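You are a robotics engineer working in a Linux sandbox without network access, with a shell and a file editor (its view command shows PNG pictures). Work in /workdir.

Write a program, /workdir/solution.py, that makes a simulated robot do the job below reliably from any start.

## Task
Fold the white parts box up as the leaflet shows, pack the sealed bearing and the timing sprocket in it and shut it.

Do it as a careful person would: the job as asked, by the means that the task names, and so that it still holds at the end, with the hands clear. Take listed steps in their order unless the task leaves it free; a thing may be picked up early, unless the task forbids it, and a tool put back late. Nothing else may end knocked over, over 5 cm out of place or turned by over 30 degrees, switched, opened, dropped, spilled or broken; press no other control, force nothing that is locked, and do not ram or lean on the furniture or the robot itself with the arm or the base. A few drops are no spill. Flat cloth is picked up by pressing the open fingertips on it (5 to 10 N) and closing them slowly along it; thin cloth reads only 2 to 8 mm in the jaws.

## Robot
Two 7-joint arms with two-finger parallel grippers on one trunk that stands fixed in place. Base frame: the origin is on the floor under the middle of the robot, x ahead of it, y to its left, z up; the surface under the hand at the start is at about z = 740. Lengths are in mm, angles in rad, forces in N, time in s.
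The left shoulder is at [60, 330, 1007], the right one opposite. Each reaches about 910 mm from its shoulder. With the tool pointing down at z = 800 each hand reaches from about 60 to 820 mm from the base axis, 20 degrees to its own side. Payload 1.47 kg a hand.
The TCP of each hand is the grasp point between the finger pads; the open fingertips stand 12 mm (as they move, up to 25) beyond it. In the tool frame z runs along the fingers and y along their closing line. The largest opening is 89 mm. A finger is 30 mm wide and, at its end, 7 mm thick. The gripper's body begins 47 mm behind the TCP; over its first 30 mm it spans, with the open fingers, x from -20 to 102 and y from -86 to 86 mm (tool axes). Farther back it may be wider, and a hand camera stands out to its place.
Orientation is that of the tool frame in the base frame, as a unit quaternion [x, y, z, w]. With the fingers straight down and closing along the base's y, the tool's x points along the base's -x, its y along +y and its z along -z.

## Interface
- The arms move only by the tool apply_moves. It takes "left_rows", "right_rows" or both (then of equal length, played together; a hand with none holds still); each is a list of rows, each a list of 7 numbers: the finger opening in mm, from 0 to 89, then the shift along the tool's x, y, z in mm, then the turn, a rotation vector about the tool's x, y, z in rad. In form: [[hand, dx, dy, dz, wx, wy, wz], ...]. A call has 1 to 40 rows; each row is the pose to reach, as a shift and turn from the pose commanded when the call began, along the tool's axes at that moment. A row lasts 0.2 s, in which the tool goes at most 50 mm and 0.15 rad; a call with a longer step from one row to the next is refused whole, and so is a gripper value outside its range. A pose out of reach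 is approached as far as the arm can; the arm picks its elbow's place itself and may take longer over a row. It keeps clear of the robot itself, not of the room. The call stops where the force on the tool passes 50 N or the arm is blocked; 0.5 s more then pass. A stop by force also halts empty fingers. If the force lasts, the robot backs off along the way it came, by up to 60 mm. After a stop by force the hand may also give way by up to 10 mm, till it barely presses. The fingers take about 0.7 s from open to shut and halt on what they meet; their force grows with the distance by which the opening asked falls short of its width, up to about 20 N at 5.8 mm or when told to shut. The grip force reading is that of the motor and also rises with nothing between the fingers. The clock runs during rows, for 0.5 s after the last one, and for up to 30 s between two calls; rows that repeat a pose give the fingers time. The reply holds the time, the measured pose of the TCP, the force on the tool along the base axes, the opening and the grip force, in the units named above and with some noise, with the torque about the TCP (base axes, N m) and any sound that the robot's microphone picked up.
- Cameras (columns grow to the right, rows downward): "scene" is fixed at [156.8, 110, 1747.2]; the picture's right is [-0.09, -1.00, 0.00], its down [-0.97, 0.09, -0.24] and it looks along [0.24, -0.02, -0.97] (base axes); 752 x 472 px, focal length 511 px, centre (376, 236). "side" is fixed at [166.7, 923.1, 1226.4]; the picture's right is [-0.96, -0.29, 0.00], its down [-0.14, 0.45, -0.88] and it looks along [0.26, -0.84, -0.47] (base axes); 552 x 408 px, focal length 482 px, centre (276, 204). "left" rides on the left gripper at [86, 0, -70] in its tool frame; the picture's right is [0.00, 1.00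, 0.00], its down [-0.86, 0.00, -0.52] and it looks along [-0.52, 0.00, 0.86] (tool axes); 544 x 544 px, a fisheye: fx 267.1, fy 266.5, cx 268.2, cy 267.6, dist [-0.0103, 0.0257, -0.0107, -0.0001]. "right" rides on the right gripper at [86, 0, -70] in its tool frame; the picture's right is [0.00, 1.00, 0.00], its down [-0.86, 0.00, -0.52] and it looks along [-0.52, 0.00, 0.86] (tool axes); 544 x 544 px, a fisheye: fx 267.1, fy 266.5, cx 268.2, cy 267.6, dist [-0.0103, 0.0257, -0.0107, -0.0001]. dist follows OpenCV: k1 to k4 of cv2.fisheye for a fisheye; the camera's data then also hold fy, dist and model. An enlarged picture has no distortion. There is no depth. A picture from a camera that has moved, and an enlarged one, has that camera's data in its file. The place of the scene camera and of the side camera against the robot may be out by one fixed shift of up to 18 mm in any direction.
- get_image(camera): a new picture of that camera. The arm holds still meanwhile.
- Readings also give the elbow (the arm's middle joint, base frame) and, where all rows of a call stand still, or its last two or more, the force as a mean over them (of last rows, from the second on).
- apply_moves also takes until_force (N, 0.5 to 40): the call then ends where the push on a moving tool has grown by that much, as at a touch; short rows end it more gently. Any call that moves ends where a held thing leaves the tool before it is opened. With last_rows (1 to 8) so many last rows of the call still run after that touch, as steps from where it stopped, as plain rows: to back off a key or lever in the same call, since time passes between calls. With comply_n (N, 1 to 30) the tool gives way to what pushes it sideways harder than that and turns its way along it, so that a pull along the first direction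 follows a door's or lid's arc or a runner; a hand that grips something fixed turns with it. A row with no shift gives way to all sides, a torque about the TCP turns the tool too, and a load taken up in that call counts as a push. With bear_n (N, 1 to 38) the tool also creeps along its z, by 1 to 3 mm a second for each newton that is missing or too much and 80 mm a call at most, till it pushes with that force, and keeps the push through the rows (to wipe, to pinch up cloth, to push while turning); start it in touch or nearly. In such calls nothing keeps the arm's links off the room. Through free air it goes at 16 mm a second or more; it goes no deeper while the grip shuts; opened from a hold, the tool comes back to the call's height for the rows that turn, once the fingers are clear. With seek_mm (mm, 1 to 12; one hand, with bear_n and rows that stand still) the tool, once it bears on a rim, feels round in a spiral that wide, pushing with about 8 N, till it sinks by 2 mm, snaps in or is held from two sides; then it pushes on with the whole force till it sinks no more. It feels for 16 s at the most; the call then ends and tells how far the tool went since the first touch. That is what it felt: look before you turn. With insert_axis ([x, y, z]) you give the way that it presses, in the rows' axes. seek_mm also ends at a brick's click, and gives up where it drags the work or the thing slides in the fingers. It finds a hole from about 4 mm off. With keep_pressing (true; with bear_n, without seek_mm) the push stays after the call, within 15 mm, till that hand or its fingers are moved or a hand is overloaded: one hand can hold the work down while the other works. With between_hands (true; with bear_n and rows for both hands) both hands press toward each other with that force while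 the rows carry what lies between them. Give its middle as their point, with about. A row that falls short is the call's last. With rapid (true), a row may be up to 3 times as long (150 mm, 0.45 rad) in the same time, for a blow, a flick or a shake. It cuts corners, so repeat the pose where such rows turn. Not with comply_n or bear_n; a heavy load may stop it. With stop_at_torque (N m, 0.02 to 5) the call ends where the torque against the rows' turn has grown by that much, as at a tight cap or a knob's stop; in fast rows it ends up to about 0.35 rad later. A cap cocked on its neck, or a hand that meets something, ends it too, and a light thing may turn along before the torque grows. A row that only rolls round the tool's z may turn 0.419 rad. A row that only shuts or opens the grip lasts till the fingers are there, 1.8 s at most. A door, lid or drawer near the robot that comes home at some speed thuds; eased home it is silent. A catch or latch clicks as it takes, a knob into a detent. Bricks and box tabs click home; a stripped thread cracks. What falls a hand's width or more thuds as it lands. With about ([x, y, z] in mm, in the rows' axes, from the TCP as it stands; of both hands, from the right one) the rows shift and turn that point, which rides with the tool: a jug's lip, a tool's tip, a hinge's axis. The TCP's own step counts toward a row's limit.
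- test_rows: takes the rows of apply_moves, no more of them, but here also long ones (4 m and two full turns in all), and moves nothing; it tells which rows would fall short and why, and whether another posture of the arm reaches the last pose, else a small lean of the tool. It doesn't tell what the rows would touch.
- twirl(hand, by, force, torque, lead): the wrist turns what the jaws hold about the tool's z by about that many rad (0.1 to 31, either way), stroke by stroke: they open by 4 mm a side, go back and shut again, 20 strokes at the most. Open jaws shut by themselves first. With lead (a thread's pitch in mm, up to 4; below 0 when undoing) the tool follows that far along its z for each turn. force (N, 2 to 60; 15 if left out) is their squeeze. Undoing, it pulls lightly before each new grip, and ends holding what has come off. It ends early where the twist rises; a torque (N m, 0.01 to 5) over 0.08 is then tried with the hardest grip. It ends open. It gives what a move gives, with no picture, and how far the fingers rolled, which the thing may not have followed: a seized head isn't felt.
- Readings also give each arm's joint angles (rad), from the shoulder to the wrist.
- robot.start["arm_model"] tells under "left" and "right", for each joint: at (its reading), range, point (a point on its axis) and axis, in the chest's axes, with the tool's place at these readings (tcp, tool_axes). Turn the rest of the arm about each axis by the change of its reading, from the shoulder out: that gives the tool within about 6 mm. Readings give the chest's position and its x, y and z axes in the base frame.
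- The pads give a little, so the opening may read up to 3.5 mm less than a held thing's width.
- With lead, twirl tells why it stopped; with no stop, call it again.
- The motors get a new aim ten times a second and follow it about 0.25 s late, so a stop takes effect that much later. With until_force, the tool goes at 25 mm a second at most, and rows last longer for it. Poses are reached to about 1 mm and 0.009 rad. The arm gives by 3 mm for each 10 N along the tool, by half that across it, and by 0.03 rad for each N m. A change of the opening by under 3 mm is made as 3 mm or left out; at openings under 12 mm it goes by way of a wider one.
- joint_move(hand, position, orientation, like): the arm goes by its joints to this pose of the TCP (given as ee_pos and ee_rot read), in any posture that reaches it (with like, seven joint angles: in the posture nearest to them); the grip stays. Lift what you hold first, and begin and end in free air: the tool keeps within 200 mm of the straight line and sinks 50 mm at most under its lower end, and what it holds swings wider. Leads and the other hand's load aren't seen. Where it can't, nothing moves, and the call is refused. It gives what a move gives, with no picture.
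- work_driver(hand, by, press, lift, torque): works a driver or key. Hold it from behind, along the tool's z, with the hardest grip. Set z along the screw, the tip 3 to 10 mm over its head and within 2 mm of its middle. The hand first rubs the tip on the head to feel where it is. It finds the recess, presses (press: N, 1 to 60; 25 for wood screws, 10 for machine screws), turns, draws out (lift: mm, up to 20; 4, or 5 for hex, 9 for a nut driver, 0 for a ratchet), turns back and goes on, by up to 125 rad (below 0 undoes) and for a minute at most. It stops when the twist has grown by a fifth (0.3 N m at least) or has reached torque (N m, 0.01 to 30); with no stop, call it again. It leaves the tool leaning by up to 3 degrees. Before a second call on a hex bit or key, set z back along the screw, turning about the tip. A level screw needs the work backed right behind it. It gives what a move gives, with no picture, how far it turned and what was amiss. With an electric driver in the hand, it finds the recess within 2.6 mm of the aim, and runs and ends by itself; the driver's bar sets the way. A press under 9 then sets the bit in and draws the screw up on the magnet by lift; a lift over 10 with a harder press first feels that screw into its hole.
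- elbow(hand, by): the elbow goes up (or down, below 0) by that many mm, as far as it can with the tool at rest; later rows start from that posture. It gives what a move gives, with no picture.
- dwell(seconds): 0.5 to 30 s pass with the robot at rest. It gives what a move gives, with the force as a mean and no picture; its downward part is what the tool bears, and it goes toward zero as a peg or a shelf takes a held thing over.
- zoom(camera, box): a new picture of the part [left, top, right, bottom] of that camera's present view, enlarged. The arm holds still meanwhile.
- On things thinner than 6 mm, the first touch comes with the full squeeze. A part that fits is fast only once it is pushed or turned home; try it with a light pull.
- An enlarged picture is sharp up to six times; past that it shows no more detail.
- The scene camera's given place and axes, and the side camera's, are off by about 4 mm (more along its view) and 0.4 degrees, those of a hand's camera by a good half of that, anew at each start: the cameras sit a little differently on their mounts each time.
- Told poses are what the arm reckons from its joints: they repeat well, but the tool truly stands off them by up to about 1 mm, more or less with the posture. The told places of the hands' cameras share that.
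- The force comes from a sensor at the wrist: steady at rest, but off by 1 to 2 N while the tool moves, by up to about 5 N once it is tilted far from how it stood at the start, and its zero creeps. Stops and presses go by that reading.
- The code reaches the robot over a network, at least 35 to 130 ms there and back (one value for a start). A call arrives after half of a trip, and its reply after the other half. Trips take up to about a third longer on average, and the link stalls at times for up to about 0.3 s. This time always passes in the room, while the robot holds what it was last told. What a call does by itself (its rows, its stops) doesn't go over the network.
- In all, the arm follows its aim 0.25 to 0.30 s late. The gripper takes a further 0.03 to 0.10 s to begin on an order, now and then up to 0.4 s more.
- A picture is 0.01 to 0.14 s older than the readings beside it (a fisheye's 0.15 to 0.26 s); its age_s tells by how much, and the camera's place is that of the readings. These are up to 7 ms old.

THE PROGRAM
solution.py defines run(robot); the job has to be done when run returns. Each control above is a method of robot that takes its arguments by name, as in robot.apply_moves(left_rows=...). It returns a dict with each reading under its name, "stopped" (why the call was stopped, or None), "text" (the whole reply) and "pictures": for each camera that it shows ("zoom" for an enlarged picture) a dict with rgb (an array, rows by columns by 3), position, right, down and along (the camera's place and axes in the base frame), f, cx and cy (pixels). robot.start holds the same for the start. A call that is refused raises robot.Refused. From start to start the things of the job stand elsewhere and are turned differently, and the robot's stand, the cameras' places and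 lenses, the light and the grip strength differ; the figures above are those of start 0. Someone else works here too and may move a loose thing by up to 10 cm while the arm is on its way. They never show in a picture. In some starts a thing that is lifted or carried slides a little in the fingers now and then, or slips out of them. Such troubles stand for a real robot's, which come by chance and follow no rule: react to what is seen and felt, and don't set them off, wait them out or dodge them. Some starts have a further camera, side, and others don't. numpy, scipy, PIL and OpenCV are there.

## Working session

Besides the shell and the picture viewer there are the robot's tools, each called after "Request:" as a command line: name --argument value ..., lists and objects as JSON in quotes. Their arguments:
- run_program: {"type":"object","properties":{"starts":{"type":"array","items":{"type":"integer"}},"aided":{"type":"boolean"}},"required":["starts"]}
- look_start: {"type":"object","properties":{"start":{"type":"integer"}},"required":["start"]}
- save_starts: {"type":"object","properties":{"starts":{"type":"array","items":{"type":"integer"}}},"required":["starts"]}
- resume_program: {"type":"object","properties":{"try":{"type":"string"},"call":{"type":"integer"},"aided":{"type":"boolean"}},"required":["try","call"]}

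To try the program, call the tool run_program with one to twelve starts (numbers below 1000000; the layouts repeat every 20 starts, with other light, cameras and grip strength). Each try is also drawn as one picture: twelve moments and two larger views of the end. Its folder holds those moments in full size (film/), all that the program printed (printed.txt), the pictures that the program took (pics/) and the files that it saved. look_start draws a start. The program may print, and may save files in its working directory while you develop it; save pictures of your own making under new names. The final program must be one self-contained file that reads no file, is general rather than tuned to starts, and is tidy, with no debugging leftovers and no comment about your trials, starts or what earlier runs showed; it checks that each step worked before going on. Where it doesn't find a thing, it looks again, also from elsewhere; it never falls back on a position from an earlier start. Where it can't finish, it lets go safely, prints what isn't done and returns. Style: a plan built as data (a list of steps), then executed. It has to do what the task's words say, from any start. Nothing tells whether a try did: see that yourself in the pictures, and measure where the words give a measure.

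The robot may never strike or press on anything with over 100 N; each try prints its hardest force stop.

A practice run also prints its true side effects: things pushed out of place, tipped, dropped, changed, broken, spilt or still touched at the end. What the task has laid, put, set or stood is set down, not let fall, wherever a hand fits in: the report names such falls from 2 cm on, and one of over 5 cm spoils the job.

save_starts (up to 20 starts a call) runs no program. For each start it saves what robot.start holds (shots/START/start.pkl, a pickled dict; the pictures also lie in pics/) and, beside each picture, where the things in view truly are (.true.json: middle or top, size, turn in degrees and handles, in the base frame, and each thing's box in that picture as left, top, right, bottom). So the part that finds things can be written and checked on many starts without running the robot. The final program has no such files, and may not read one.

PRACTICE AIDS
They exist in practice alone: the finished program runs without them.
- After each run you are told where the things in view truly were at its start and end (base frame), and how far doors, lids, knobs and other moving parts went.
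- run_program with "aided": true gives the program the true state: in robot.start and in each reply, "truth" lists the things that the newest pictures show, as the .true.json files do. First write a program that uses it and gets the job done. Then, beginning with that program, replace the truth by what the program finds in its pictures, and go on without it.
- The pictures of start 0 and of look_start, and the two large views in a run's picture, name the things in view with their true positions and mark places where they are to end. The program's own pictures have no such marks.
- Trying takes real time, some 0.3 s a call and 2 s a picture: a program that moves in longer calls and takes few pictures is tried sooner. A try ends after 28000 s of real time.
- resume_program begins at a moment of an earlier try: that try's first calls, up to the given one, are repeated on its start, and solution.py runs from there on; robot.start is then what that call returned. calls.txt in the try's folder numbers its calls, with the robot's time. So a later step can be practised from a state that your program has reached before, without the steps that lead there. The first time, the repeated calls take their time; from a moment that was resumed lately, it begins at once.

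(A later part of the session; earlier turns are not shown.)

```bash
cd /workdir/dev; cat ops.py
```

```text
# ---------------------------------------------------------------- touching the card

MOST_GIVE = 32.0    # an arm that is kept much farther than this from its aim counts as blocked


def lowest_corner(pose):
    """How far the lowest corner of the shut fingers lies under the middle of their end."""
    return np.abs(orientation(pose)[2, :2]) @ [FINGER, 4.6]


def hover(pose, height=10.0):
    return shifted(pose, UP * (height + lowest_corner(pose)))


def press_down(rig, spots, force=26.0):
    """From just above its spot, each hand presses straight down on the card."""
    rig.move({hand: [hover(spot, -2.5)] for hand, spot in spots.items()}, speed=25.0, rest=2)
    force = min(force, *(MOST_GIVE / np.linalg.norm(rig.give(hand, UP)) for hand in spots))
    wants = {hand: (changed(hover(spot, 0), z=rig.pose(hand)[2]), UP * force) for hand, spot in spots.items()}
    if rig.bear(wants, speed=30.0, within=0.12 * force + 1) > 0.4 * force + 1:
        raise Failed("the card is not where the hand presses")


def ease_off(rig, hand, height):
    """Rise slowly from the card, so that what the hand has tipped up settles gently."""
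    rig.go(hand, rig.pose(hand), shifted(rig.pose(hand), UP * height), speed=40.0)


class Crease:
    """A hinge line on the bench, and a shut hand that works on its panel with its narrow side."""

    def __init__(self, rig, box, hand, yaw, at, out, length):
        self.rig, self.box, self.hand, self.yaw = rig, box, hand, yaw
        self.at, self.out, self.length = vec(*at, 0), vec(*out, 0), length
        self.bench = 0.0    # the height at which this hand has felt the bench

    def pose(self, away, z, force=(0, 0)):
        """The finger's leading edge so far from the hinge and so high, when it bears `force`."""
        pose = self.box.pose(self.at + self.out * (away + FINGER) + UP * z, self.yaw)
        return shifted(pose, -self.rig.give(self.hand, self.push(*force)))

    def ready(self):
        return self.pose(self.length + 6, 8)

    def push(self, outward, upward):
        return self.box.axes @ self.out * outward + UP * upward

    def where(self):
        offset = self.box.local(self.rig.pose(self.hand)) - self.at
        return offset @ self.out - FINGER, offset[2]

    def felt(self):
        force = self.rig.force(self.hand) @ self.box.axes
        return force @ self.out, force[2]

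    def touch(self):
        """Feel for the bench, then for the card's edge just above it, and tell where that is."""
        self.rig.go(self.hand, self.pose(self.length + 7, -1.8), speed=25.0, rest=2)
        self.bench = self.where()[1] if self.felt()[1] > 0.9 else 0.3    # none is felt beyond its rim
        LOG('bench', self.bench, np.array(self.felt()))
        if self.bench > 2.0:
            raise Failed("the finger stands on the card instead of beside it")
        z = self.bench + 1
        for away in self.length + vec(5, 2, -1.5, -3.5, -5.5, -7.5, -9.5):
            self.rig.go(self.hand, self.pose(away, z), speed=15.0, rest=2)
            outward, upward = self.felt()
            LOG('feel', away - self.length, z, np.array(self.where()), np.array(self.felt()))
            if outward > 1.3 + 1.5 * max(0, upward):
                return self.where()[0]
            z += np.clip(self.bench + 1 - self.where()[1], -1, 0.5)
        raise Failed("the card's edge is not where it was seen")

    def bite(self, edge, force):
        """With the fingertips down on the bench, push against the card's edge, and tell where it is."""
        self.rig.go(self.hand, self.pose(edge + 1.5, self.where()[1]), self.pose(edge + 1.5, self.bench - 1),
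                    self.pose(edge - 2.5, self.bench - 1), speed=10.0, rest=2)
        LOG('seat', np.array(self.where()), np.array(self.felt()))
        self.rig.bear({self.hand: (self.pose(*self.where()), self.push(force, 2.0))}, speed=8.0, within=1.2)
        LOG('bite', np.array(self.where()), np.array(self.felt()))
        return self.where()[0]

    def prise(self, force, upto=46, sag=0.0):
        """Lift the panel's edge off the bench by friction, far enough for the crease to set."""
        rig, hand, length = self.rig, self.hand, self.length

        def arc(degrees):
            cos, sin = np.cos(np.radians(degrees)), np.sin(np.radians(degrees))
            reach = length - sag * min(1, degrees / 20) ** 2 - 4 * (degrees / upto) ** 2
            return shifted(start, self.push(reach * cos - length, reach * sin + min(2, degrees / 2)))
        for more in (1.0, 1.15, 1.3):
            edge = self.touch()
            LOG('touch', np.array(self.where()), np.array(self.felt()))
            edge = self.bite(edge, 0.75 * force * more)
            rig.go(hand, shifted(rig.aim[hand], UP * 5), speed=3.0)
            rig.go(hand, self.pose(edge + 2.5, 4), speed=10.0)
            edge = self.bite(edge + 0.5, force * more)
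            start = rig.aim[hand]
            angles = np.r_[np.degrees(np.arange(1, 11) / length), np.linspace(630 / length, upto, 20)]
            rig.go(hand, *map(arc, angles), speed=30.0, rest=2)
            LOG('prise', edge - length, np.array(self.where()), np.array(self.felt()))
            if self.felt()[0] > 2.0:
                self.at += self.out * (edge + 1 - length)
                return
            rig.go(hand, self.pose(length + 6, self.where()[1]), self.ready(), speed=50.0)
        raise Failed("the card's edge slid off the finger")

    def swing(self, angles, force):
        """Carry a prised edge through these angles by friction, bearing on it with an even force."""
        def arc(degrees):
            cos, sin = np.cos(np.radians(degrees)), np.sin(np.radians(degrees))
            return self.pose(reach * cos + sin, 1.5 + reach * sin - cos, (force * cos, force * sin))
        away, z = self.where()
        reach = np.hypot(away, z - 1.5)
        for last, angle in zip(angles, angles[1:]):
            self.rig.go(self.hand, *map(arc, np.linspace(last, angle, 4)[1:]), speed=50.0, rest=2)
            borne = np.dot(self.felt(), (np.cos(np.radians(angle)), np.sin(np.radians(angle))))
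            LOG('swing', angle, reach, borne, np.array(self.where()), np.array(self.felt()))
            if borne < 1.0:
                raise Failed("the card's edge slid off the finger")
            reach += 0.2 * (borne - force)

    def fold_over(self, degrees, hold, aside=(0, 0, 0), force=4.5):
        """Get behind the raised panel, push it over, keep it there for a while and ease it back."""
        rig, hand, length = self.rig, self.hand, self.length

        def arc(degrees):
            cos, sin = np.cos(np.radians(degrees)), np.sin(np.radians(degrees))
            bear = force * sin, -force * cos * (degrees > 90)
            if degrees <= 90:
                return self.pose(length * cos + 1.5 * sin, max(3.5, 1.5 + length * sin - 13), bear)
            return self.pose((length - 13) * cos + 1.5 * sin, 1.5 + (length - 13) * sin - 1.5 * cos, bear)
        rig.go(hand, self.pose(length + 3, self.where()[1]), self.pose(length + 3, 3.5), speed=50.0)
        self.at += aside
        rig.go(hand, *map(arc, np.linspace(20, degrees, 24)), speed=50.0, rest=2)
        LOG('over', degrees, np.array(self.where()), np.array(self.felt()))
        rig.wait(hold)
        rig.go(hand, *map(arc, np.linspace(degrees, 0.45 * degrees - 10, 9)), speed=80.0)


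def forward(degrees):
    """The direction of a front panel that is folded this far in all, in the box's axes."""
    return vec(0, -np.cos(np.radians(degrees)), np.sin(np.radians(degrees)))


def backward(degrees):
    """The same for a back panel."""
    return forward(180 - degrees)


def on_inner_wall(wall, roll, reach):
    """A point of the inner wall's outer face; `roll` is the sum of the two folds at the wall's top."""
    return (vec(0, -91.5, 1.5) + 51.1 * forward(wall) + 6.9 * forward(wall + 0.58 * roll)
            + reach * forward(wall + roll) - 1.5 * forward(wall + roll + 90))


def on_back(reach, *folds):
    """A point of the outer face of the back wall, the lid or the flap, given the folds up to it."""
    angles = np.cumsum(folds)
    hinge = sum((length * backward(angle) for length, angle in zip((51.1, 173.4), angles[:-1])), vec(0, 91.5, 1.5))
    return hinge + reach * backward(angles[-1]) + 1.5 * backward(angles[-1] - 90)


def from_behind(box, point, lean=50):
    """The left hand, leaning back, with the leading edge of its fingertips at this point."""
    return box.pose(point + 4.6 * backward(-lean), 180, (0, lean))


def from_front(box, point, lean, gap, finger=1):
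    """The right hand, leaning to the front, with its upper (1) or lower (-1) fingertip at this point."""
    middle = point - finger * gap / 2 * backward(lean) + finger_rise(gap) * backward(lean - 90)
    return box.pose(middle, -180, (0, -lean), gap)
```

```bash
cd /workdir/dev; sed -n 1,330p job.py
```

```text
# ---------------------------------------------------------------- what is known of the scene

SIGN = {"left": 1, "right": -1}
RIGHT_SHOULDER = vec(60, -330)
PARK_Y = {"left": 320.0, "right": -130.0}
PARK_HEIGHT = 246.0
WALLS = 87.0    # how far the box's walls stand from its middle


class Job:
    """The robot, and what it has seen of the box, the parts and the bench."""

    def __init__(self, robot):
        self.rig = Rig(robot)
        self.cameras = {hand: Camera() for hand in HANDS}
        self.box = self.bench = self.spot = None
        self.parts, self.packed = {}, dict.fromkeys(PARTS, False)
        self.attempt, self.trouble, self.tabs_home = 0, None, False

    def views(self, hands=HANDS):
        return [View(self.rig.picture(hand), self.cameras[hand]) for hand in hands]

    def overview(self):
        """Pictures of the whole bench from high up, with the hands turned both ways; from elsewhere at each attempt."""
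        views, aside = [], (0, -30, 60, -90)[self.attempt % 4]
        for yaw, x in ((0, 420), (180, 520)):
            self.stand({hand: vec(x + aside, (200 - aside / 2) * sign, TABLE_Z + 280, yaw * sign, 0, 0, 0)
                        for hand, sign in SIGN.items()})
            views += self.views()
        return views

    def stand(self, poses):
        """Go to upright poses high up, turn there, and come to rest with the elbows up."""
        rig = self.rig
        rig.move({hand: [np.r_[pose[:3], rig.aim[hand][3], 0, 0, pose[6]]] for hand, pose in poses.items()})
        rig.move({hand: [pose] for hand, pose in poses.items()}, rest=2)
        for hand, pose in poses.items():
            if abs(rig.reading[hand + "_joint angles"][2]) > 0.5:
                rig.straighten(hand, pose)
                rig.go(hand, pose, rest=1)

    def parking(self, hand, yaw, gap=0.0):
        """A place from which the hand's camera looks down on its end of the box."""
        x, y = max(self.spot.origin[0], 430) - 86, PARK_Y[hand] + np.clip(self.box.origin[1], -100, 0)
        return vec(x, y, TABLE_Z + PARK_HEIGHT, SIGN[hand] * max(SIGN[hand] * yaw, 12), 0, 0, gap)

    def park(self, yaw=180):
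        self.rig.rise(HANDS, 120)
        self.stand({hand: self.parking(hand, yaw * SIGN[hand]) for hand in HANDS})

    def look(self, before, after):
        """Clear the view and measure the box and the parts again."""
        self.park()
        views = self.views()
        box = track(views, self.box, before, after)
        if box is None:
            views += self.overview()
            box = track(views, self.box, before, after)
            self.park()
        if box is None:
            raise Failed("the box cannot be made out")
        self.box = box
        for name, known in self.parts.items():
            if self.sees(views, name, box.origin[:2], 66) or self.sees(views, name, known, 130):
                self.packed[name] = self.is_stowed(name)

    def place_of(self, name):
        return self.box.local(np.r_[self.parts[name], TABLE_Z])[:2]

    def is_stowed(self, name):
        """Whether the part lies in the box, clear of the lid's wings and flap or else where no finger fits."""
        x, y = abs(self.place_of(name))
        return (x < 50 and y < 20) or (38 < x < WALLS and 38 < y < WALLS)

    def sees(self, views, name, middle, half):
        """Whether the part shows within `half` of `middle`; if so, its place is noted."""
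        seen = find_part(views, name, middle, np.broadcast_to(half, 2), self.box, self.bench)
        if seen is not None:
            self.parts[name] = seen
        return seen is not None

    def reach(self, goals):
        """From the parking places to the goals, one hand after the other, if the box still lies as seen."""
        rig = self.rig
        self.stand({hand: self.parking(hand, goal[3], goal[6]) for hand, goal in goals.items()})
        for hand, goal in goals.items():
            rig.go(hand, changed(goal, z=max(goal[2], TABLE_Z + 110)), rest=2)
        self.confirm(goals)
        rig.move({hand: [goal] for hand, goal in goals.items()}, speed=150.0, rest=2)
        for hand in goals:
            rig.tare(hand)

    def confirm(self, hands):
        if agreement(self.views(hands), self.box) < (0.3 if self.attempt else 0.52):
            raise Failed("the box has been moved")

    def let_go(self):
        """Open what pinches the card and draw each hand back along its fingers, the holding hand last."""
        rig = self.rig
        for hand in sorted(HANDS, key=lambda hand: rig.force(hand)[2]):
            pose = rig.pose(hand)
            if pose[2] < TABLE_Z + 120:
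                with suppress(Failed, rig.robot.Refused):
                    rig.go(hand, pose, speed=40.0)
                    if 1.5 < rig.width(hand) < (62 if pose[2] < TABLE_Z + 45 else 44):
                        rig.grip(hand, max(62, rig.width(hand) + 15))
                    rig.go(hand, shifted(rig.aim[hand], -70 * orientation(pose)[:, 2]), speed=80.0)


# ---------------------------------------------------------------- getting ready

def survey(job):
    """Find the blank, the parts and a free place to work in."""
    if not job.attempt:
        for hand in HANDS:
            job.rig.straighten(hand, vec(420, 200 * SIGN[hand], TABLE_Z + 280, 0, 0, 0, 0))
    views = job.overview()
    box = search(views, Box(480, 60, 0), 240, 60)
    box = refine(views, box, (12, 8, 6, 4, 2.5, 2, 2), calibrate=True)
    if agreement(views, box) < 0.6:
        raise Failed("the blank cannot be made out")
    job.box, job.bench = box, Bench(views, box)
    job.spot = free_spot(job.bench)
    locate_parts(job, views, PARTS)


def locate_parts(job, views, names):
    for name in names:
        if not job.sees(views, name, (500, -50), (340, 500)):
            raise Failed(f"the {name} cannot be found")


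def free_spot(bench):
    """Where the blank lies square to the robot, on the bench, clear of the leaflet and in easy reach."""
    def cost(spot):
        outline = spot.edges()[0]
        crowded = max(0, 50 - bench.read(bench.room, outline).min())
        overhang = max(0, 20 - bench.read(bench.inside, outline).min())
        return 100 * crowded + 10 * overhang + abs(spot.origin[0] - 450)
    return min((Box(x, 0, 0) for x in range(350, 511, 5)), key=cost)


def between(box, goal, share):
    return Box(*(box.numbers() + (goal.numbers() - box.numbers()) * share)[:3])


def leeway(job, points):
    """How far a part's middle at these points is from the blank's way to its spot and the fingers' places there."""
    swept = [between(job.box, job.spot, share).distance(points) for share in np.linspace(0, 1, 9)]
    fingers = [np.linalg.norm((points - job.spot.point(place))[..., :2], axis=-1) - 20
               for place in ((0, -222, 0), (-160, 0, 0), (160, 0, 0))]
    return np.min(swept + fingers, 0)


def out_of_the_way(job, name):
    return leeway(job, np.r_[job.parts[name], TABLE_Z]) > 42


def move_aside(job, name):
    """Set the part down at the nearest place where it hinders nothing."""
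    bench, grid = job.bench, job.bench.grid
    free = (leeway(job, grid) > 65) & (job.spot.local(grid)[..., 1] < -130)
    free &= (bench.read(bench.inside, grid) > 50) & (bench.read(bench.room, grid) > 90)
    free &= abs(np.linalg.norm(grid[..., :2] - RIGHT_SHOULDER, axis=-1) - 430) < 190
    for other in job.parts.keys() - {name}:
        free &= np.linalg.norm(grid[..., :2] - job.parts[other], axis=-1) > 100
    if not free.any():
        raise Failed(f"there is no room for the {name}")
    goal = grid[free][np.linalg.norm(grid[free][:, :2] - job.parts[name], axis=1).argmin()]
    held = pick_up(job, name)
    carry(job, name, [held, np.r_[goal[:2], held[2:]]], 0.0)


def lies_near(job, spot):
    return np.linalg.norm(job.box.origin - spot.origin) < 18 and abs(job.box.yaw - spot.yaw) < 6


def slide_box(job, goal):
    """Press on the card where it lies flat and draw the box along the bench."""
    rig, box = job.rig, job.box
    front = -117 if abs(box.folds["front wall"]) < 8 else -10
    holds = {"right": ((0, front, CARD), -180, (0, -10))}
    if box.folds["back wall"] < 8:
        holds["left"] = (0, 225, CARD), 180, (0, 10)

    def spots(box):
        return {hand: box.pose(*hold) for hand, hold in holds.items()}
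    job.reach({hand: hover(spot) for hand, spot in spots(box).items()})
    press_down(rig, spots(box), 8.0)
    stages = [spots(between(box, goal, share)) for share in np.linspace(0, 1, 21)]
    rig.move({hand: [rig.aim[hand] + stage[hand] - stages[0][hand] for stage in stages] for hand in holds},
             speed=50.0, rest=2)
    lag = {hand: (stages[-1][hand] - rig.pose(hand))[:3] * (1, 1, 0) for hand in holds}
    rig.move({hand: [shifted(rig.aim[hand], lag[hand])] for hand in holds}, speed=30.0, rest=2)
    job.box = goal.folded(box.folds)


def calibrate(job):
    """See the blank with both hands turned both ways, which shows how the cameras sit on them."""
    views = []
    for yaw, shift in ((0, 130), (180, 0)):
        job.stand({hand: shifted(job.parking(hand, yaw * SIGN[hand]), vec(shift, 0, 0)) for hand in HANDS})
        views += job.views()
    job.box = refine(views, job.box, (6, 4, 2.5, 2, 2), calibrate=True)


# ---------------------------------------------------------------- folding

def fold_side(job, where):
    rig, box, side = job.rig, job.box, SIDES[where]
    crease = Crease(rig, box, "right", 0, (86.5 * side, 0), (side, 0), 52.0)
    hold = box.pose((0, 35, CARD), 270, (0, 28))
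    job.reach({"right": crease.ready(), "left": hover(hold)})
    press_down(rig, {"left": hold})
    if box.folds[f"{where} side"] < 15:
        crease.prise(11.0)
    crease.fold_over(151, 8, aside=(0, -25, 0))


def fold_ear(job, where, end):
    """One hand pinches the side wall upright, the other sweeps the ear round."""
    rig, box, side, way = job.rig, job.box, SIDES[where], {"front": -1, "back": 1}[end]
    holder, sweeper = ("left", "right") if end == "front" else ("right", "left")

    def arc(degrees):
        cos, sin = np.cos(np.radians(degrees)), np.sin(np.radians(degrees))
        ear, behind = vec(-side * sin, way * cos, 0), vec(side * cos, way * sin, 0)
        return box.pose(vec(86.5 * side, 88.3 * way, 22) + 38 * ear + behind * (1.5 + abs(behind) @ [FINGER, 10, 0]), 0)
    first = min(-10, box.folds[f"{where} {end} ear"]) - 16
    job.reach({sweeper: changed(arc(first), z=TABLE_Z + 85),
               holder: box.pose((86.5 * side, -42 * way, 28), -270 * way, (0, -20 * way), gap=56)})
    rig.grip(holder, 0)
    rig.go(sweeper, arc(first), speed=70.0)
    rig.go(sweeper, *map(arc, np.linspace(first + 6, 172, 32)), speed=60.0, rest=2)
    rig.go(sweeper, *map(arc, np.linspace(166, 65, 9)), changed(arc(65), z=TABLE_Z + 85), speed=100.0)
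    rig.grip(holder, 56)


def hold_floor(job, goal):
    """The left hand holds the box down by its floor; the right one stands ready at `goal`."""
    hold = job.box.pose((0, 38, CARD), 270, (0, 17))
    job.reach({"right": goal, "left": hover(hold)})
    press_down(job.rig, {"left": hold})
    return hold


def raise_front(job):
    """Stand the front wall up and crease the inner wall in over the ears."""
    rig, box = job.rig, job.box
    crease = Crease(rig, box, "right", -270, (0, -91.5), (0, -1), 107.8)
    hold_floor(job, crease.ready())
    if box.folds["front wall"] < 12:
        crease.prise(6.0, upto=42, sag=3.0)
    else:
        rig.go("right", crease.pose(100, 25), crease.pose(75, 55), speed=60.0)
    over = (56, 64), (36, 72), (15, 77), (0, 80), (-10, 78), (-19, 72), (-25, 64), (-28, 57)
    rig.go("right", *(crease.pose(*point) for point in over), speed=40.0, rest=2)
    PEEK(job, 'top')
    flat = box.pose((0, -76, 53), -270, (0, 8))     # the tabs reach their slots only if the upper crease is well set
    rig.bear({"right": (flat, crease.push(3, 26))}, within=4.0)
    PEEK(job, 'flat')
    rig.go("right", crease.pose(-32, 56), crease.pose(-72, 56), speed=40.0, rest=2)
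    PEEK(job, 'over')
    rig.go("right", *(box.pose(on_inner_wall(90, roll, 40) + (0, FINGER, -3), -270) for roll in (105, 120, 135)),
           speed=30.0, rest=2)
    PEEK(job, 'hook')
    rig.go("right", *(crease.pose(*point) for point in ((-72, 50), (-60, 70), (-30, 100), (0, 110))), speed=50.0)


def roll_front(job):
    """With one finger on either side, turn the inner wall down and squeeze it against the front wall."""
    rig, box = job.rig, job.box

    def wide(wall, roll):
        return from_front(box, on_inner_wall(wall, roll, 36), 40, 62)

    def upright(tip, lean):
        """The upper fingertip on the inner wall, while the lower one holds the front wall square."""
        return from_front(box, tip, lean, (tip[1] + 93.5) / np.cos(np.radians(lean)))

    def astride(z, lean, gap, span):
        return box.pose((0, -93 + span / 2, z), -180, (0, -lean), gap)

    def follow(*poses):
        for pose in poses:
            for _ in range(3):
                try:
                    rig.go("right", pose, speed=30.0, rest=3)
                    break
                except Slipped:     # the springy wall gives way between the jaws
                    press_down(rig, {"left": hold})
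            PEEK(job, 'roll')
    hold = hold_floor(job, wide(35, 40))
    follow(wide(48, 50), wide(60, 60), wide(75, 75), upright(vec(0, -68, 61), 40))
    follow(*(upright(on_inner_wall(90, roll, 36), (180 - roll) / 2) for roll in (115, 135, 150)))
    follow(astride(18, 3, 30, 30))
    if rig.width("right") > 40:
        raise Failed("the inner wall has jammed between the jaws")
    for _ in range(5):
        gap = rig.width("right")
        follow(astride(6, 0, gap + 2, gap), astride(6, 9, 0, gap - 8))
        if rig.width("right") < 18:
            break
        follow(astride(12, 9, 0, gap - 8))
    else:
        raise Failed("the inner wall does not come down")
    follow(astride(5, 0, 0, 11), astride(5, 0, 14, 12), astride(15, 0, 14, 12), astride(15, 0, 0, 11),
           astride(4, 0, 0, 11))
    rig.go("right", rig.pose("right"), speed=30.0)
    rig.grip("right", 40)
    rig.go("right", changed(rig.aim["right"], z=TABLE_Z + 105), speed=80.0)
    press_tabs(job)


def press_tabs(job):
    rig, top = job.rig, job.box.pose((0, -88, 56), -270)
    rig.go("right", changed(top, z=TABLE_Z + 105), hover(top), rest=2)
    rig.tare("right")
    PEEK(job, 'above')
    for force in (8, 16, 25, 34):
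        rig.bear({"right": (changed(top, z=min(top[2], rig.pose("right")[2])), UP * force)})
        PEEK(job, 'pressed')
    job.tabs_home = rig.clicks >= 2 or (rig.force("right")[2] > 18 and 52 < rig.pose("right")[2] - TABLE_Z < 57)
    rig.rise(["right"], 110)


def fold_back(job):
    """Hold the back wall down, swing the tray up square to it, and let it back."""
```

```bash
cd /workdir/dev; sed -n 330,650p job.py
```

```text
    """Hold the back wall down, swing the tray up square to it, and let it back."""
    rig, box = job.rig, job.box
    crease = Crease(rig, box, "right", -270, (0, 91.5), (0, -1), 184.5)
    hold = box.pose((0, 122, CARD), 270, (0, 25))
    job.reach({"right": crease.ready(), "left": hover(hold)})
    press_down(rig, {"left": hold})
    crease.prise(6.0, upto=42)
    crease.swing((42, 50, 62, 76, 90, 76, 62, 48, 36), 6.0)
    rig.go("right", crease.pose(168, 80), crease.pose(192, 70), speed=40.0)
    PEEK(job, 'clear')
    ease_off(rig, "left", 25)


def fold_wing(job, where):
    rig, box, side = job.rig, job.box, SIDES[where]
    crease = Crease(rig, box, "left", 0, (82 * side, 236), (side, 0), 44.3)
    hold = box.pose((-48 * side, 220, CARD), -270, (0, -24))
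    job.reach({"left": crease.ready(), "right": hover(hold)})
    press_down(rig, {"right": hold})
    if box.folds[f"{where} wing"] < 15:
        crease.prise({"near": 13.0, "far": 11.0}[where])
    crease.fold_over(173, 2, aside=(0, 20, 0))
    rig.rise(["left"], 150)
    ease_off(rig, "right", 70)


def fold_flap(job):
    """The flap is left short of square: its spring is what keeps the lid shut."""
    rig, box = job.rig, job.box
    crease = Crease(rig, box, "left", 270, (0, 316), (0, 1), 43.5)
    hold = box.pose((0, 200, CARD), -270, (0, -10))
    job.reach({"left": crease.ready(), "right": hover(hold)})
    press_down(rig, {"right": hold})
    if box.folds["flap"] < 15:
        crease.prise(11.0)
    crease.fold_over(112, 0)
    rig.rise(["left"], 190)
    ease_off(rig, "right", 60)


def crease_lid(job):
    """Get under the lid's end, hold the back wall down, and stand the lid up."""
    rig, box = job.rig, job.box

    def lift(speed, *angles):
        rig.go("left", *(from_behind(box, on_back(158, 0, angle)) for angle in angles), speed=speed)
    hold, outside = box.pose((0, 116, CARD), -270, (0, -14)), from_behind(box, vec(0, 356, 13))
    job.reach({"right": hover(hold, 25), "left": outside})
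    lift(80.0, 5)
    PEEK(job, 'under')
    press_down(rig, {"right": hold})
    PEEK(job, 'held')
    lift(110.0, *range(10, 86, 5))
    PEEK(job, 'up')
    lift(120.0, *range(80, 19, -5))
    PEEK(job, 'down')
    ease_off(rig, "right", 25)
    PEEK(job, 'eased')
    rig.go("left", outside)


# ---------------------------------------------------------------- packing and shutting

LOOKOUT = vec(40, 0, 62)    # where the fingertips stand, from a part, for the hand's camera to see it whole


def grasp_frame(job, name):
    """The part's place, turned so that the hand reaches it and the open fingers keep clear of other things."""
    middle, side = job.parts[name], np.sign(abs(job.place_of(name)).max() - WALLS)

    def clearance(yaw):
        frame = Frame(*middle, yaw)
        fingers = frame.point([(x, y, 0) for x in (-FINGER, 0, FINGER) for y in (-45, 45)])
        others = [np.linalg.norm(fingers[:, :2] - job.parts[other], axis=1).min() - 25
                  for other in job.parts.keys() - {name}]
        reach = 230 - abs(np.linalg.norm(frame.point(LOOKOUT)[:2] - RIGHT_SHOULDER) - 470)
        walls = side * (np.abs(job.box.local(fingers)[:, :2]).max(1) - WALLS) - 21
        return min(30, reach, *others, *walls)
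    heading = np.degrees(np.arctan2(*(middle - RIGHT_SHOULDER)[::-1]))
    return Frame(*middle, max(min(0, heading - 20) - np.arange(0, 255, 15), key=clearance))


def sight(job, name):
    """Bring the right hand's camera close over the part, and tell whether it shows there."""
    rig = job.rig
    job.stand({hand: job.parking(hand, 0 if hand == "right" else 180) for hand in HANDS})
    rig.go("right", grasp_frame(job, name).pose(LOOKOUT + UP * 50, 0))
    for _ in range(3):
        known = job.parts[name]
        rig.go("right", grasp_frame(job, name).pose(LOOKOUT, 0), rest=2)
        if not job.sees(job.views(["right"]), name, known, 110):
            break
        LOG('seen', name, known, job.parts[name], SCORES[name])
        if np.linalg.norm(job.parts[name] - known) < 15:
            return True
    rig.rise(["right"], 120)
    return False


def pick_up(job, name):
    """Grip the part from above, and tell the pose in which it would be lifted a little."""
    rig = job.rig
    if not sight(job, name):
        locate_parts(job, job.overview(), [name])
        if not sight(job, name):
            raise Failed(f"the {name} is not where it was seen")
    frame = grasp_frame(job, name)
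    level, gap = (CARD, 64) if abs(job.place_of(name)).max() < WALLS else (0, 76)
    rig.go("right", frame.pose((0, 0, 62), 0, gap=gap), rest=2)
    rig.go("right", frame.pose((0, 0, level + 3), 0, gap=gap), speed=60.0, rest=2)
    job.confirm(["left"])
    rig.grip("right", 40, rest=4)
    if not is_holding(rig):
        rig.grip("right", gap)
        raise Failed(f"the jaws did not get the {name}")
    return frame.pose((0, 0, level + 28), 0, gap=40)


def is_holding(rig):
    return 44 < rig.width("right") < 56


def set_down(job, name, way, level):
    """Lift the part to the way's first pose, follow the way, and lower it till the surface at `level` takes it."""
    rig = job.rig
    rig.go("right", way[0], speed=60.0)
    rig.go("right", *way[1:], speed=120.0, rest=2)
    if not is_holding(rig):
        raise Failed(f"the {name} slipped out of the jaws")
    rig.tare("right")
    for z in (18, 14, 10, 7, 4.5, 2):
        rig.go("right", changed(way[-1], z=TABLE_Z + level + z), speed=60.0 if z == 18 else 20.0, rest=2)
        if rig.force("right")[2] > 2.5:
            break
    PEEK(job, 'low')
    LOG('set', z, rig.force('right'), rig.width('right'))
    rig.grip("right", 64, rest=3)
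    job.parts[name] = way[-1][:2]


def carry(job, name, way, level):
    """Set the part down at the way's end or, if that fails with the part still held, back where it was."""
    try:
        set_down(job, name, way, level)
    except Failed:
        if is_holding(job.rig):
            set_down(job, name, [changed(pose, z=TABLE_Z + 90) for pose in (job.rig.aim["right"], way[0])], 0.0)
        raise


def pack(job, name):
    """Carry the part low to the box and just over its wall, or move it to its place within the box."""
    box = job.box
    other, = (job.parts[other] for other in job.parts.keys() - {name})
    slot = max((vec(x, 0) for x in (-35, 35, -44, 44)),
               key=lambda slot: min(66, np.linalg.norm(box.point((*slot, 0))[:2] - other)))
    held = pick_up(job, name)

    def at(place, z):
        return box.pose((*place, z), -180 * (held[3] < -90), gap=held[6])
    start = job.place_of(name)
    near = start * 150 / abs(start).max()
    if abs(start).max() < WALLS:
        way = [np.r_[at(slot, 31)[:3], held[3:]]]
    else:
        way = [np.r_[at(near, 28)[:3], held[3:]], at(near, 28), at(near, 68), at(np.clip(near, -40, 40), 68)]
    carry(job, name, [held, *way, at(slot, 31)], CARD)


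def on_lid(box, lid, gap=56):
    """The right hand's upper fingertip on the lid's end, the lower one in front of the flap."""
    return from_front(box, on_back(153, 88, lid), 20, gap)


def tuck_flap(job):
    """The left hand brings the lid over and backs the box; the right one, astride the lid's end, steers the flap in."""
    rig, box = job.rig, job.box
    wall, lid = box.folds["back wall"], box.folds["lid"]

    def at_flap(lid, flap):
        return from_front(box, on_back(20, 88, lid, flap), 45, 30, finger=-1)
    stop = box.pose((0, -96.4, 38), -180, (0, -58))
    job.reach({"right": shifted(stop, box.axes @ (0, -12, 0)), "left": from_behind(box, vec(0, 280, 40))})
    rig.move({"right": [stop], "left": [from_behind(box, on_back(25, wall - 10, lid - 10))]}, speed=80.0)
    rig.go("left", *(from_behind(box, on_back(25, *folds)) for folds in np.linspace((wall, lid), (75, 55), 4)),
           from_behind(box, on_back(25, 87, 58), 45), from_behind(box, on_back(60, 87, 66), 30), speed=40.0, rest=2)
    PEEK(job, 'over')
    clear = box.axes @ (0, -40, 0)
    rig.go("right", shifted(stop, clear), shifted(at_flap(58, 55), clear), at_flap(58, 55), speed=80.0)
    rig.go("right", at_flap(70, 62), speed=30.0, rest=2)
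    PEEK(job, 'flap')
    rig.go("left", from_behind(box, on_back(60, 87, 40), 30), from_behind(box, vec(0, 112, 85)),
           from_behind(box, vec(0, 108, 40)), speed=80.0)
    rig.go("left", from_behind(box, on_back(40, 88)), speed=30.0, rest=2)
    rig.go("right", at_flap(71, 80), at_flap(72, 104), speed=30.0, rest=2)
    PEEK(job, 'aimed')
    rig.go("right", at_flap(79, 102), at_flap(82, 101), speed=30.0, rest=2)
    PEEK(job, 'in')
    rig.go("right", on_lid(box, 83, 30), on_lid(box, 84), speed=12.0, rest=2)
    PEEK(job, 'handed')


def shut_lid(job):
    rig, box = job.rig, job.box
    if box.folds["back wall"] + box.folds["lid"] < 160:
        tuck_flap(job)
    else:
        job.reach({"right": on_lid(box, 70), "left": from_behind(box, vec(0, 125, 40))})
        rig.go("left", from_behind(box, on_back(40, 88)), speed=30.0)
    rig.go("right", on_lid(box, 93), speed=30.0, rest=2)
    rig.wait(8)
    PEEK(job, 'pressed')
    rig.go("right", on_lid(box, 80), speed=30.0)
    rig.go("left", shifted(rig.aim["left"], box.axes @ (0, 30, 0)), speed=30.0)


# ---------------------------------------------------------------- the plan

@dataclass
class Step:
    what: str
    act: Callable
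    args: tuple = ()
    done: Callable = None                       # the check; without one, the action checks itself
    folds: dict = field(default_factory=dict)   # how the panels should stand afterwards
    needs: tuple = ()                           # earlier steps that must still hold


def total(job, *names):
    return sum(job.box.folds[name] for name in names)


def panel_step(name, act, args, rest, least, needs, also=()):
    return Step(f"fold the {name}", act, args, lambda job: total(job, name) >= least, {name: rest, **dict(also)}, needs)


def slide_step(what, y, needs=()):
    def goal(job):
        return Box(job.spot.origin[0], y, 0)
    return Step(what, lambda job: slide_box(job, goal(job)), done=lambda job: lies_near(job, goal(job)), needs=needs)


CLEAR = tuple(Step(f"move the {name} out of the way", move_aside, (name,), partial(out_of_the_way, name=name))
              for name in PARTS)
AT_SPOT = (*CLEAR, slide_step("slide the blank to a free place", 0.0, CLEAR))
LID_AT_HAND = (slide_step("slide the lid within easy reach", -100.0),)
PACKED = tuple(Step(f"pack the {name}", pack, (name,), lambda job, name=name: job.packed[name]) for name in PARTS)

PLAN = [
    Step("find the blank and the parts", survey),
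    *AT_SPOT,
    Step("calibrate the cameras", calibrate),
    *(panel_step(f"{where} side", fold_side, (where,), 85, 76, AT_SPOT,
                 {f"{where} front ear": -11, f"{where} back ear": -11}) for where in SIDES),
    *(panel_step(f"{where} {end} ear", fold_ear, (where, end), 90, 72, AT_SPOT)
      for end in ("front", "back") for where in SIDES),
    Step("raise the front wall", raise_front, (),
         lambda job: total(job, "front wall") > 35 and total(job, "front wall", "wall top", "inner wall") > 90,
         {"front wall": 51, "wall top": 48, "inner wall": 18}, AT_SPOT),
    Step("roll the inner wall down till its tabs click", roll_front, (),
         lambda job: job.tabs_home and total(job, "front wall") > 78 and total(job, "wall top", "inner wall") > 150,
         {"front wall": 89.5, "wall top": 88, "inner wall": 91, "near side": 89, "far side": 89}, AT_SPOT),
    *LID_AT_HAND,
    panel_step("back wall", fold_back, (), 25, 9, LID_AT_HAND),
    *(panel_step(f"{where} wing", fold_wing, (where,), 98, 89, LID_AT_HAND) for where in SIDES),
    panel_step("flap", fold_flap, (), 58, 45, LID_AT_HAND),
    Step("crease the lid", crease_lid, (), lambda job: total(job, "lid") > 25,
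         {"back wall": 25, "lid": 34}, LID_AT_HAND),
    *PACKED,
    Step("shut the lid", shut_lid, (),
         lambda job: total(job, "back wall") > 81 and total(job, "back wall", "lid") > 176,
         {"back wall": 88, "lid": 93, "flap": 86}, PACKED),
]
ATTEMPTS = 5


def tried(job, action, *args):
    """Whether the action ran to its end; if it did not, the hands let go."""
    try:
        action(*args)
    except (Failed, job.rig.robot.Refused) as trouble:
        LOG('TROUBLE', trouble)
        job.trouble = trouble
        job.let_go()
        return False
    return True


def carry_out(job, step):
    """Act, look, and act again till the step's check holds."""
    before = job.box.folds if job.box else {}
    for attempt in range(ATTEMPTS + 1):
        if step.done and step.done(job):
            return
        if attempt == ATTEMPTS:
            raise Failed(job.trouble)
        for need in step.needs:
            carry_out(job, need)
        job.attempt, job.trouble = attempt, "its check does not hold"
        if tried(job, step.act, job, *step.args) and not step.done:
            return
        if job.spot and not any(tried(job, job.look, before, step.folds) for _ in range(2)):
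            raise Failed(job.trouble)


def run(robot):
    job = Job(robot)
    for index, step in enumerate(PLAN):
        try:
            LOG('STEP', step.what)
            carry_out(job, step)
        except Failed as trouble:
            print(f"Could not {step.what}: {trouble}.")
            print("Not done:", "; ".join(left.what for left in PLAN[index:]))
            return
    print("The box is folded, packed and shut.")
```

```bash
cd /workdir/dev; cat model.py; cat dbg.py; cat mk; cat mkfinal; cat rg; cat lg; cat /tmp/ti3.py
```

```text
# ---------------------------------------------------------------- the blank

CARD = 3.0


def paired(name, parent, hinge, out, outline):
    """The panel on the robot's side of the box and its mirror image on the far side."""
    return {f"{where} {name}": (parent.format(where), vec(*hinge) * (side, 1), vec(*out) * (side, 1),
                                np.array(outline) * (side, 1)) for where, side in SIDES.items()}


def centred(parent, hinge, out, half):
    """A panel on the box's middle line, from the half of its outline with x > 0."""
    return parent, vec(0, hinge), vec(0, out), np.array(half + [(-x, y) for x, y in half[::-1]])


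SIDES = {"near": -1, "far": 1}
EAR = [(90.5, 88.3), (136.5, 88.3), (136.5, 128.3), (126.5, 148.3), (90.5, 148.3)]
WING = [(82, 150), (97, 157), (111, 171), (125.5, 200), (125.5, 294), (82, 311.5)]

# Panel: its parent, a point of its hinge, the way from the hinge into it, its flat outline.
PANELS = {
    "floor": centred(None, 0, 1, [(86.5, -91.5), (86.5, 91.5)]),
    **paired("side", "floor", (86.5, 0), (1, 0), [(86.5, -88.3), (138, -88.3), (138, 88.3), (86.5, 88.3)]),
    **paired("front ear", "{} side", (0, -88.3), (0, -1), [(x, -y) for x, y in EAR]),
    **paired("back ear", "{} side", (0, 88.3), (0, 1), EAR),
    "front wall": centred("floor", -91.5, -1, [(88.5, -91.5), (88.5, -142.6)]),
    "wall top": centred("front wall", -142.6, -1, [(84.5, -142.6), (84.5, -149.5)]),
    "inner wall": centred("wall top", -149.5, -1, [(84, -149.5), (81.5, -200)]),
    "back wall": centred("floor", 91.5, 1, [(87.5, 91.5), (87.5, 142.6)]),
    "lid": centred("back wall", 142.6, 1, [(83, 142.6), (83, 316)]),
    **paired("wing", "lid", (82, 0), (1, 0), WING),
    "flap": centred("lid", 316, 1, [(78, 316), (66, 360)]),
}

NAMES = list(PANELS)
LEAST_FOLDS = [-35.0 if "ear" in name or name == "lid" else 0.0 for name in NAMES[1:]]    # these can hang backward


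def is_fold(name, a, b):
    """Whether this edge of the panel is a crease rather than a cut."""
    lines = [(hinge, out) for other, (parent, hinge, out, _) in PANELS.items() if parent and name in (parent, other)]
    return any(abs((a - hinge) @ out) < 1.5 and abs((b - hinge) @ out) < 1.5 for hinge, out in lines)


class Slab:
    """One flat panel as a solid: its bounding planes, and points along its edges."""

    def __init__(self, name):
        outline = PANELS[name][3]
        normals, offsets, white, points, tangents = [UP, -UP], [CARD, 0.0], [True, True], [], []
        for a, b in zip(outline, np.roll(outline, -1, axis=0)):
            length = np.linalg.norm(b - a)
            tangent = np.r_[b - a, 0] / length
            normal = np.cross(tangent, UP)
            normal *= np.sign(normal[:2] @ (a - outline.mean(0)))
            normals.append(normal)
            offsets.append(normal[:2] @ a)
            white.append(is_fold(name, a, b))
            for far in np.arange(length % 6 / 2 + 3, length, 6):
                points += [np.r_[a, height] + far * tangent for height in (0, CARD)]
                tangents += [tangent] * 2
        self.normals, self.offsets, self.white = np.array(normals), np.array(offsets), np.array(white)
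        self.points, self.tangents = np.array(points), np.array(tangents)


SLABS = [Slab(name) for name in NAMES]
OWNER = np.concatenate([[index] * len(slab.points) for index, slab in enumerate(SLABS)])


class Box(Frame):
    """Where the blank lies and how far each of its panels is folded, in degrees."""

    def __init__(self, x, y, yaw, folds=None):
        super().__init__(x, y, yaw)
        self.folds = {name: 0.0 for name in NAMES[1:]} | (folds or {})

    def numbers(self):
        return vec(*self.origin[:2], self.yaw, *self.folds.values())

    @staticmethod
    def of(numbers):
        return Box(*numbers[:3], dict(zip(NAMES[1:], numbers[3:])))

    def folded(self, folds):
        return Box(*self.origin[:2], self.yaw, self.folds | folds)

    def placings(self):
        """Each panel's turn and shift from the flat drawing to the base frame."""
        placed = {NAMES[0]: (self.axes, self.origin)}
        for name, angle in self.folds.items():
            parent, hinge, out, _ = PANELS[name]
            turn, shift = placed[parent]
            fold = cv2.Rodrigues(np.radians(angle) * vec(out[1], -out[0], 0))[0]
            pivot = vec(*hinge, CARD / 2)
            placed[name] = turn @ fold, shift + turn @ (pivot - fold @ pivot)
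        return list(placed.values())

    def edges(self):
        """Points along all edges, and the edges' directions there."""
        placed = list(zip(SLABS, self.placings()))
        return (np.vstack([slab.points @ turn.T + shift for slab, (turn, shift) in placed]),
                np.vstack([slab.tangents @ turn.T for slab, (turn, _) in placed]))

    def distance(self, points):
        """About how far these points lie outside the flat blank, seen from above."""
        flat = self.local(points)[..., :2]
        return np.min([(flat @ slab.normals[2:, :2].T - slab.offsets[2:]).max(-1) for slab in SLABS], 0)

    def cast(self, eye, targets):
        """Where the rays from the eye first meet the card (1 at the target), and if it is white there."""
        depth, white = np.full(len(targets), np.inf), np.zeros(len(targets), bool)
        for slab, (turn, shift) in zip(SLABS, self.placings()):
            normals = slab.normals @ turn.T
            slope = (targets - eye) @ normals.T + 1e-12
            cross = (slab.offsets - normals @ (eye - shift)) / slope
            entries = np.where(slope < 0, cross, -np.inf)
            entry = entries.max(1)
            hit = (entry < np.where(slope > 0, cross, np.inf).min(1)) & (entry < depth)
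            depth[hit], white[hit] = entry[hit], slab.white[entries[hit].argmax(1)]
        return depth, white


import pickle,zlib
np.set_printoptions(precision=1, suppress=True, linewidth=220)
SCORES={}; TRUTH={}; FRESH=set(); REC=[]; STATE={}; CUR={'step':'','job':None}
TN={'near side':'left side','far side':'right side','near front ear':'left front ear','far front ear':'right front ear','near back ear':'left back ear','far back ear':'right back ear','front wall':'front wall','wall top':'wall top','inner wall':'inner wall','back wall':'back wall','lid':'lid','near wing':'left lid wing','far wing':'right lid wing','flap':'lid flap'}
SHORT=dict(zip(TN,'S- S+ Ef- Ef+ Eb- Eb+ F T I B L W- W+ P'.split()))
PN={'bearing':'sealed bearing','sprocket':'timing sprocket'}
OUT=[]
def say(*a,loud=False):
    t=' '.join(f'{x:.1f}' if isinstance(x,float) else str(x) for x in a)
    with open('log.txt','a') as f: f.write(t+'\n')
    if loud: print(t[:200])
def LOG(tag,*a):
    if tag=='STEP':
        CUR['step']=a[0]; say(f"== {a[0]} t={CUR['job'].rig.reading['clock']:.0f} call={CUR['calls']}"); snapshot()
    elif tag=='TROUBLE': say('TROUBLE',CUR['step'],':',*a,loud=True)
    else: say('  ',tag,*a)
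def snapshot():
    j=CUR['job']
    STATE[CUR['step']]=(CUR['calls'],zlib.compress(pickle.dumps(dict(aim=j.rig.aim,zero=j.rig.zero,clicks=j.rig.clicks,cams={h:(c.mount,c.tint) for h,c in j.cameras.items()},box=j.box and j.box.numbers(),spot=j.spot and j.spot.numbers(),parts=j.parts,tabs=j.tabs_home,packed=j.packed,bench=j.bench and (j.bench.inside.clip(-100,100).astype(np.int8),j.bench.room.clip(0,120).astype(np.int8))))))
    pickle.dump(STATE,open('state.pkl','wb'))
_note=Rig.note; _check=Rig.check; _jinit=Job.__init__; _views=Job.views; _track=track; _confirm=Job.confirm; _survey=survey; _cal=calibrate; _look=Job.look
CUR['calls']=0
def note(s,r):
    CUR['calls']+=1
    for l in r.get('text','').split('\n'):
        if l and not l.startswith(('clock','left_','right_','chest','stops so far','left joints','right joints','taken')) and 'as was asked' not in l and 'f, cx and cy' not in l: say('  MSG',l[:200])
    tr=r.get('truth')
    if tr and r.get('pictures'):
        if isinstance(tr,dict): tr=tr['things']
        for t in tr:
            n=t['name'].replace('white parts box','').strip() or 'box'
            TRUTH[n]=t; FRESH.add(n)
    return _note(s,r)
def check(s,r,hands):
    try: _check(s,r,hands)
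    except Failed:
        b=CUR['job'].box
        for h in hands: say('  FAIL',h,b.local(s.pose(h)) if b else '',s.pose(h),s.force(h),np.array(s.reading[h+'_joint angles']))
        raise
def jinit(s,robot):
    _jinit(s,robot); CUR['job']=s
    if 'RESUME' in globals():
        import base64
        step,(calls,d)=pickle.loads(base64.b64decode(RESUME)); d=pickle.loads(zlib.decompress(d)); CUR['calls']=calls
        s.rig.aim,s.rig.zero,s.rig.clicks,s.parts=d['aim'],d['zero'],d['clicks'],d['parts']
        for h,(m,t) in d['cams'].items(): s.cameras[h].mount[:]=m; s.cameras[h].tint=t
        s.box=Box.of(d['box']); s.spot=Box.of(d['spot'])
        k=[p.what for p in PLAN].index(globals().get('FROM',step)); del PLAN[:k]; s.bench=Bench.__new__(Bench); s.bench.grid=bench_grid((500,0),(440,720),4,TABLE_Z); s.bench.inside,s.bench.room=(x.astype(float) for x in d['bench']); s.packed=d['packed'] if isinstance(d['packed'],dict) else {k:k in d['packed'] for k in PARTS}; s.tabs_home=d.get('tabs',False)
    if 'UNTIL' in globals(): del PLAN[[p.what for p in PLAN].index(UNTIL)+1:]
def true_box(old):
    T=TRUTH
    if 'box' not in FRESH: return None
    yaw=T['box']['yaw']
    n=[(k,p) for k,p in {'front wall':(0,-91.5),'back wall':(0,91.5),'left side':(-86.5,0),'right side':(86.5,0)}.items() if k in FRESH]
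    ax=[np.degrees(np.arctan2(T[k]['axis'][1],T[k]['axis'][0])) for k,_ in n]
    ax=[(a-yaw+45)%90-45+yaw for a in ax]; yaw=np.mean(ax+[yaw])
    o=np.mean([np.array(T[k]['pivot'][:2])-rot_z(yaw)[:2,:2]@p for k,p in n]+[T['box']['centre'][:2]],0)
    return Box(*o,yaw,{k:T[v]['now'] if v in FRESH else old.folds[k] for k,v in TN.items()})
def angles(b,fresh=True):
    return ' '.join(f"{SHORT[k]}{'=' if TN[k] in FRESH or not fresh else '?'}{b.folds[k]:.0f}" for k in TN if abs(b.folds[k])>.6)
def views(s,hands=HANDS):
    FRESH.clear(); v=_views(s,hands); t=s.box and true_box(s.box)
    REC.append(dict(step=CUR['step'],t=s.rig.reading['clock'],hands=list(hands),pics=[dict(x.picture,rgb=cv2.imencode('.png',np.asarray(x.picture['rgb']))[1]) for x in v],mounts=[x.mount.copy() for x in v],tints=[x.camera.tint for x in v],
        box=s.box and s.box.numbers(),true=t and t.numbers(),fresh=[k for k in TN if TN[k] in FRESH],parts={k:TRUTH[n]['centre'] for k,n in PN.items() if n in FRESH},kind=''))
    with open('looks.pkl','ab') as f:
        if len(REC)>1: pickle.dump(REC[-2],f)
    return v
def track(views,box,before,expected):
    REC[-1].update(kind='look',expected=expected,before=before)
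    b=_track(views,box,before,expected); t=true_box(box.folded(expected))
    if t:
        say('   true',t.numbers()[:3],angles(t),*[f"{k[0]}{t.local(TRUTH[n]['centre'])}" for k,n in PN.items() if n in FRESH],'tilt',TRUTH['box']['tilt'])
        if USE_TRUTH: return t
    if b:
        say('   seen',b.numbers()[:3],angles(b,False),f'agree {agreement(views,b):.2f}')
        if t:
            e=(b.numbers()-t.numbers()); bad={SHORT[k]:round(x) for k,x in zip(NAMES[1:],e[3:]) if abs(x)>4 and TN[k] in FRESH}
            if bad or abs(e[:3]).max()>2: say('   VISION ERR',e[:3],bad)
    else: say('   LOST')
    with open('last.pkl','wb') as f: pickle.dump(REC[-1],f)
    return b
def confirm(s,hands):
    v=s.views(hands); REC[-1]['kind']='confirm'; a=agreement(v,s.box); t=true_box(s.box)
    moved=t and np.linalg.norm(t.origin-s.box.origin)
    say('   confirm',f'{a:.2f}','moved',moved)
    if (moved or 0)>8 if USE_TRUTH else a<(0.3 if s.attempt else 0.52): raise Failed('the box has been moved')
def after(f):
    def g(job):
        f(job); t=true_box(job.box); say('   got',job.box.numbers()[:3],'true',t and t.numbers()[:3],'spot',job.spot.origin[0],job.parts,*[c.mount for c in job.cameras.values()])
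        if USE_TRUTH and t: job.box=t
    return g
for p in PLAN:
    if p.act in (survey,calibrate): p.act=after(p.act)
def PEEK(job,tag):
    rig,b=job.rig,job.box; t=None
    if PEEKS and (PEEKS is True or any(k in CUR['step'] for k in PEEKS)):
        FRESH.clear(); rig.note(rig.robot.get_image(camera='side' if 'side' in rig.robot.start.get('pictures',{}) else 'scene')); t=true_box(b)
    say('  ',tag,'|',*[f"{h[0].upper()} {b.local(rig.pose(h))} F{rig.force(h)@b.axes} w{rig.width(h):.0f}" for h in HANDS],'|',*((angles(t),b.local(t.origin)[:2],TRUTH['box']['tilt']) if t else ()))
def look(s,*a):
    _look(s,*a); say('   parts',*[f"{k[0]}{s.box.local(np.r_[p,0])[:2]}" for k,p in s.parts.items()],[k for k in s.packed if s.packed[k]])
Job.look=look; Rig.note=note; Rig.check=check; Job.__init__=jinit; Job.views=views; Job.confirm=confirm
_run=run
def run(robot):
    try:
        _run(robot)
        if globals().get('HOLD'): CUR['job'].rig.wait(30); CUR['job'].rig.wait(30)
    finally:
        with open('looks.pkl','ab') as f:
            if REC: pickle.dump(REC[-1],f)
        say('END t=',CUR['job'].rig.reading['clock'])
#!/usr/bin/env python3
# mk [-r RUNDIR 'step words'] [NAME=value ...]
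import sys,glob,os,pickle,base64
os.chdir('/workdir/dev'); a=sys.argv[1:]; pre='USE_TRUTH=False\nPEEKS=False\n'
if a and a[0]=='-r':
    st=pickle.load(open(f'/workdir/runs/{a[1]}/state.pkl','rb'))
    k=[x for x in st if a[2] in x][0]; pre+='RESUME=%r\n'%base64.b64encode(pickle.dumps((k,st[k]))).decode(); print(a[1],k,'call',st[k][0]); a=a[3:]
extra=[x for x in a if x.endswith('.py')]
pre+=''.join(x+'\n' for x in a if x not in extra)
open('../solution.py','w').write(''.join(open(f).read() for f in ('core.py','model.py','eyes.py','ops.py','job.py'))+'\n'+pre+''.join(open(f).read() for f in ['dbg.py']+extra))
#!/usr/bin/env python3
import os,re
os.chdir('/workdir/dev')
s=''.join(open(f).read() for f in ('core.py','model.py','eyes.py','ops.py','job.py'))
s=''.join(l for l in s.splitlines(True) if not re.match(r'\s*(LOG\(|PEEK\(|SCORES\[)',l))
s=re.sub(r'\n{4,}','\n\n\n',s).rstrip('\n')+'\n'
open('../solution.py','w').write(s)
#!/bin/bash
grep -v bear /workdir/runs/$1*/log.txt | sed -E 's/Eb-[=?][0-9]+ Eb\+[=?][0-9]+ //; s/ +/ /g; s/\[ /[/g; s/L \[[^]]*\] F\[[^]]*\] w0 //; s/W\+\?1 //' | cut -c1-150
#!/bin/bash
# lg RUN 'from' 'to'
sed -n "/== $2/,/== $3/p" /workdir/runs/$1/log.txt | sed -E 's/Ef-[=?][0-9]+ Ef\+[=?][0-9]+ Eb-[=?][0-9]+ Eb\+[=?][0-9]+ //; s/S-[=?][0-9]+ S\+[=?][0-9]+ //; s/ +/ /g; s/\[ /[/g' | cut -c1-${4:-170}
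import re,glob,sys
for f in sorted(glob.glob('/workdir/runs/%s*/log.txt'%sys.argv[1])):
    s=open(f).read()
    m=re.search(r'== raise the front wall(.*?)== roll',s,re.S)
    if not m: continue
    a=re.findall(r'true .*?(F=\S+ T=\S+ I=\S+)',m.group(1))
    ov=re.findall(r'(top|flat|hook) \|.*?R \[\s*\S+(.*?)\] F\[\s*\S+(.*?)\]',m.group(1))
    print(f.split('/')[3][9:],a,re.sub(' +',' ',' '.join(f'{x}[{y}|{z}]' for x,y,z in ov)))
```

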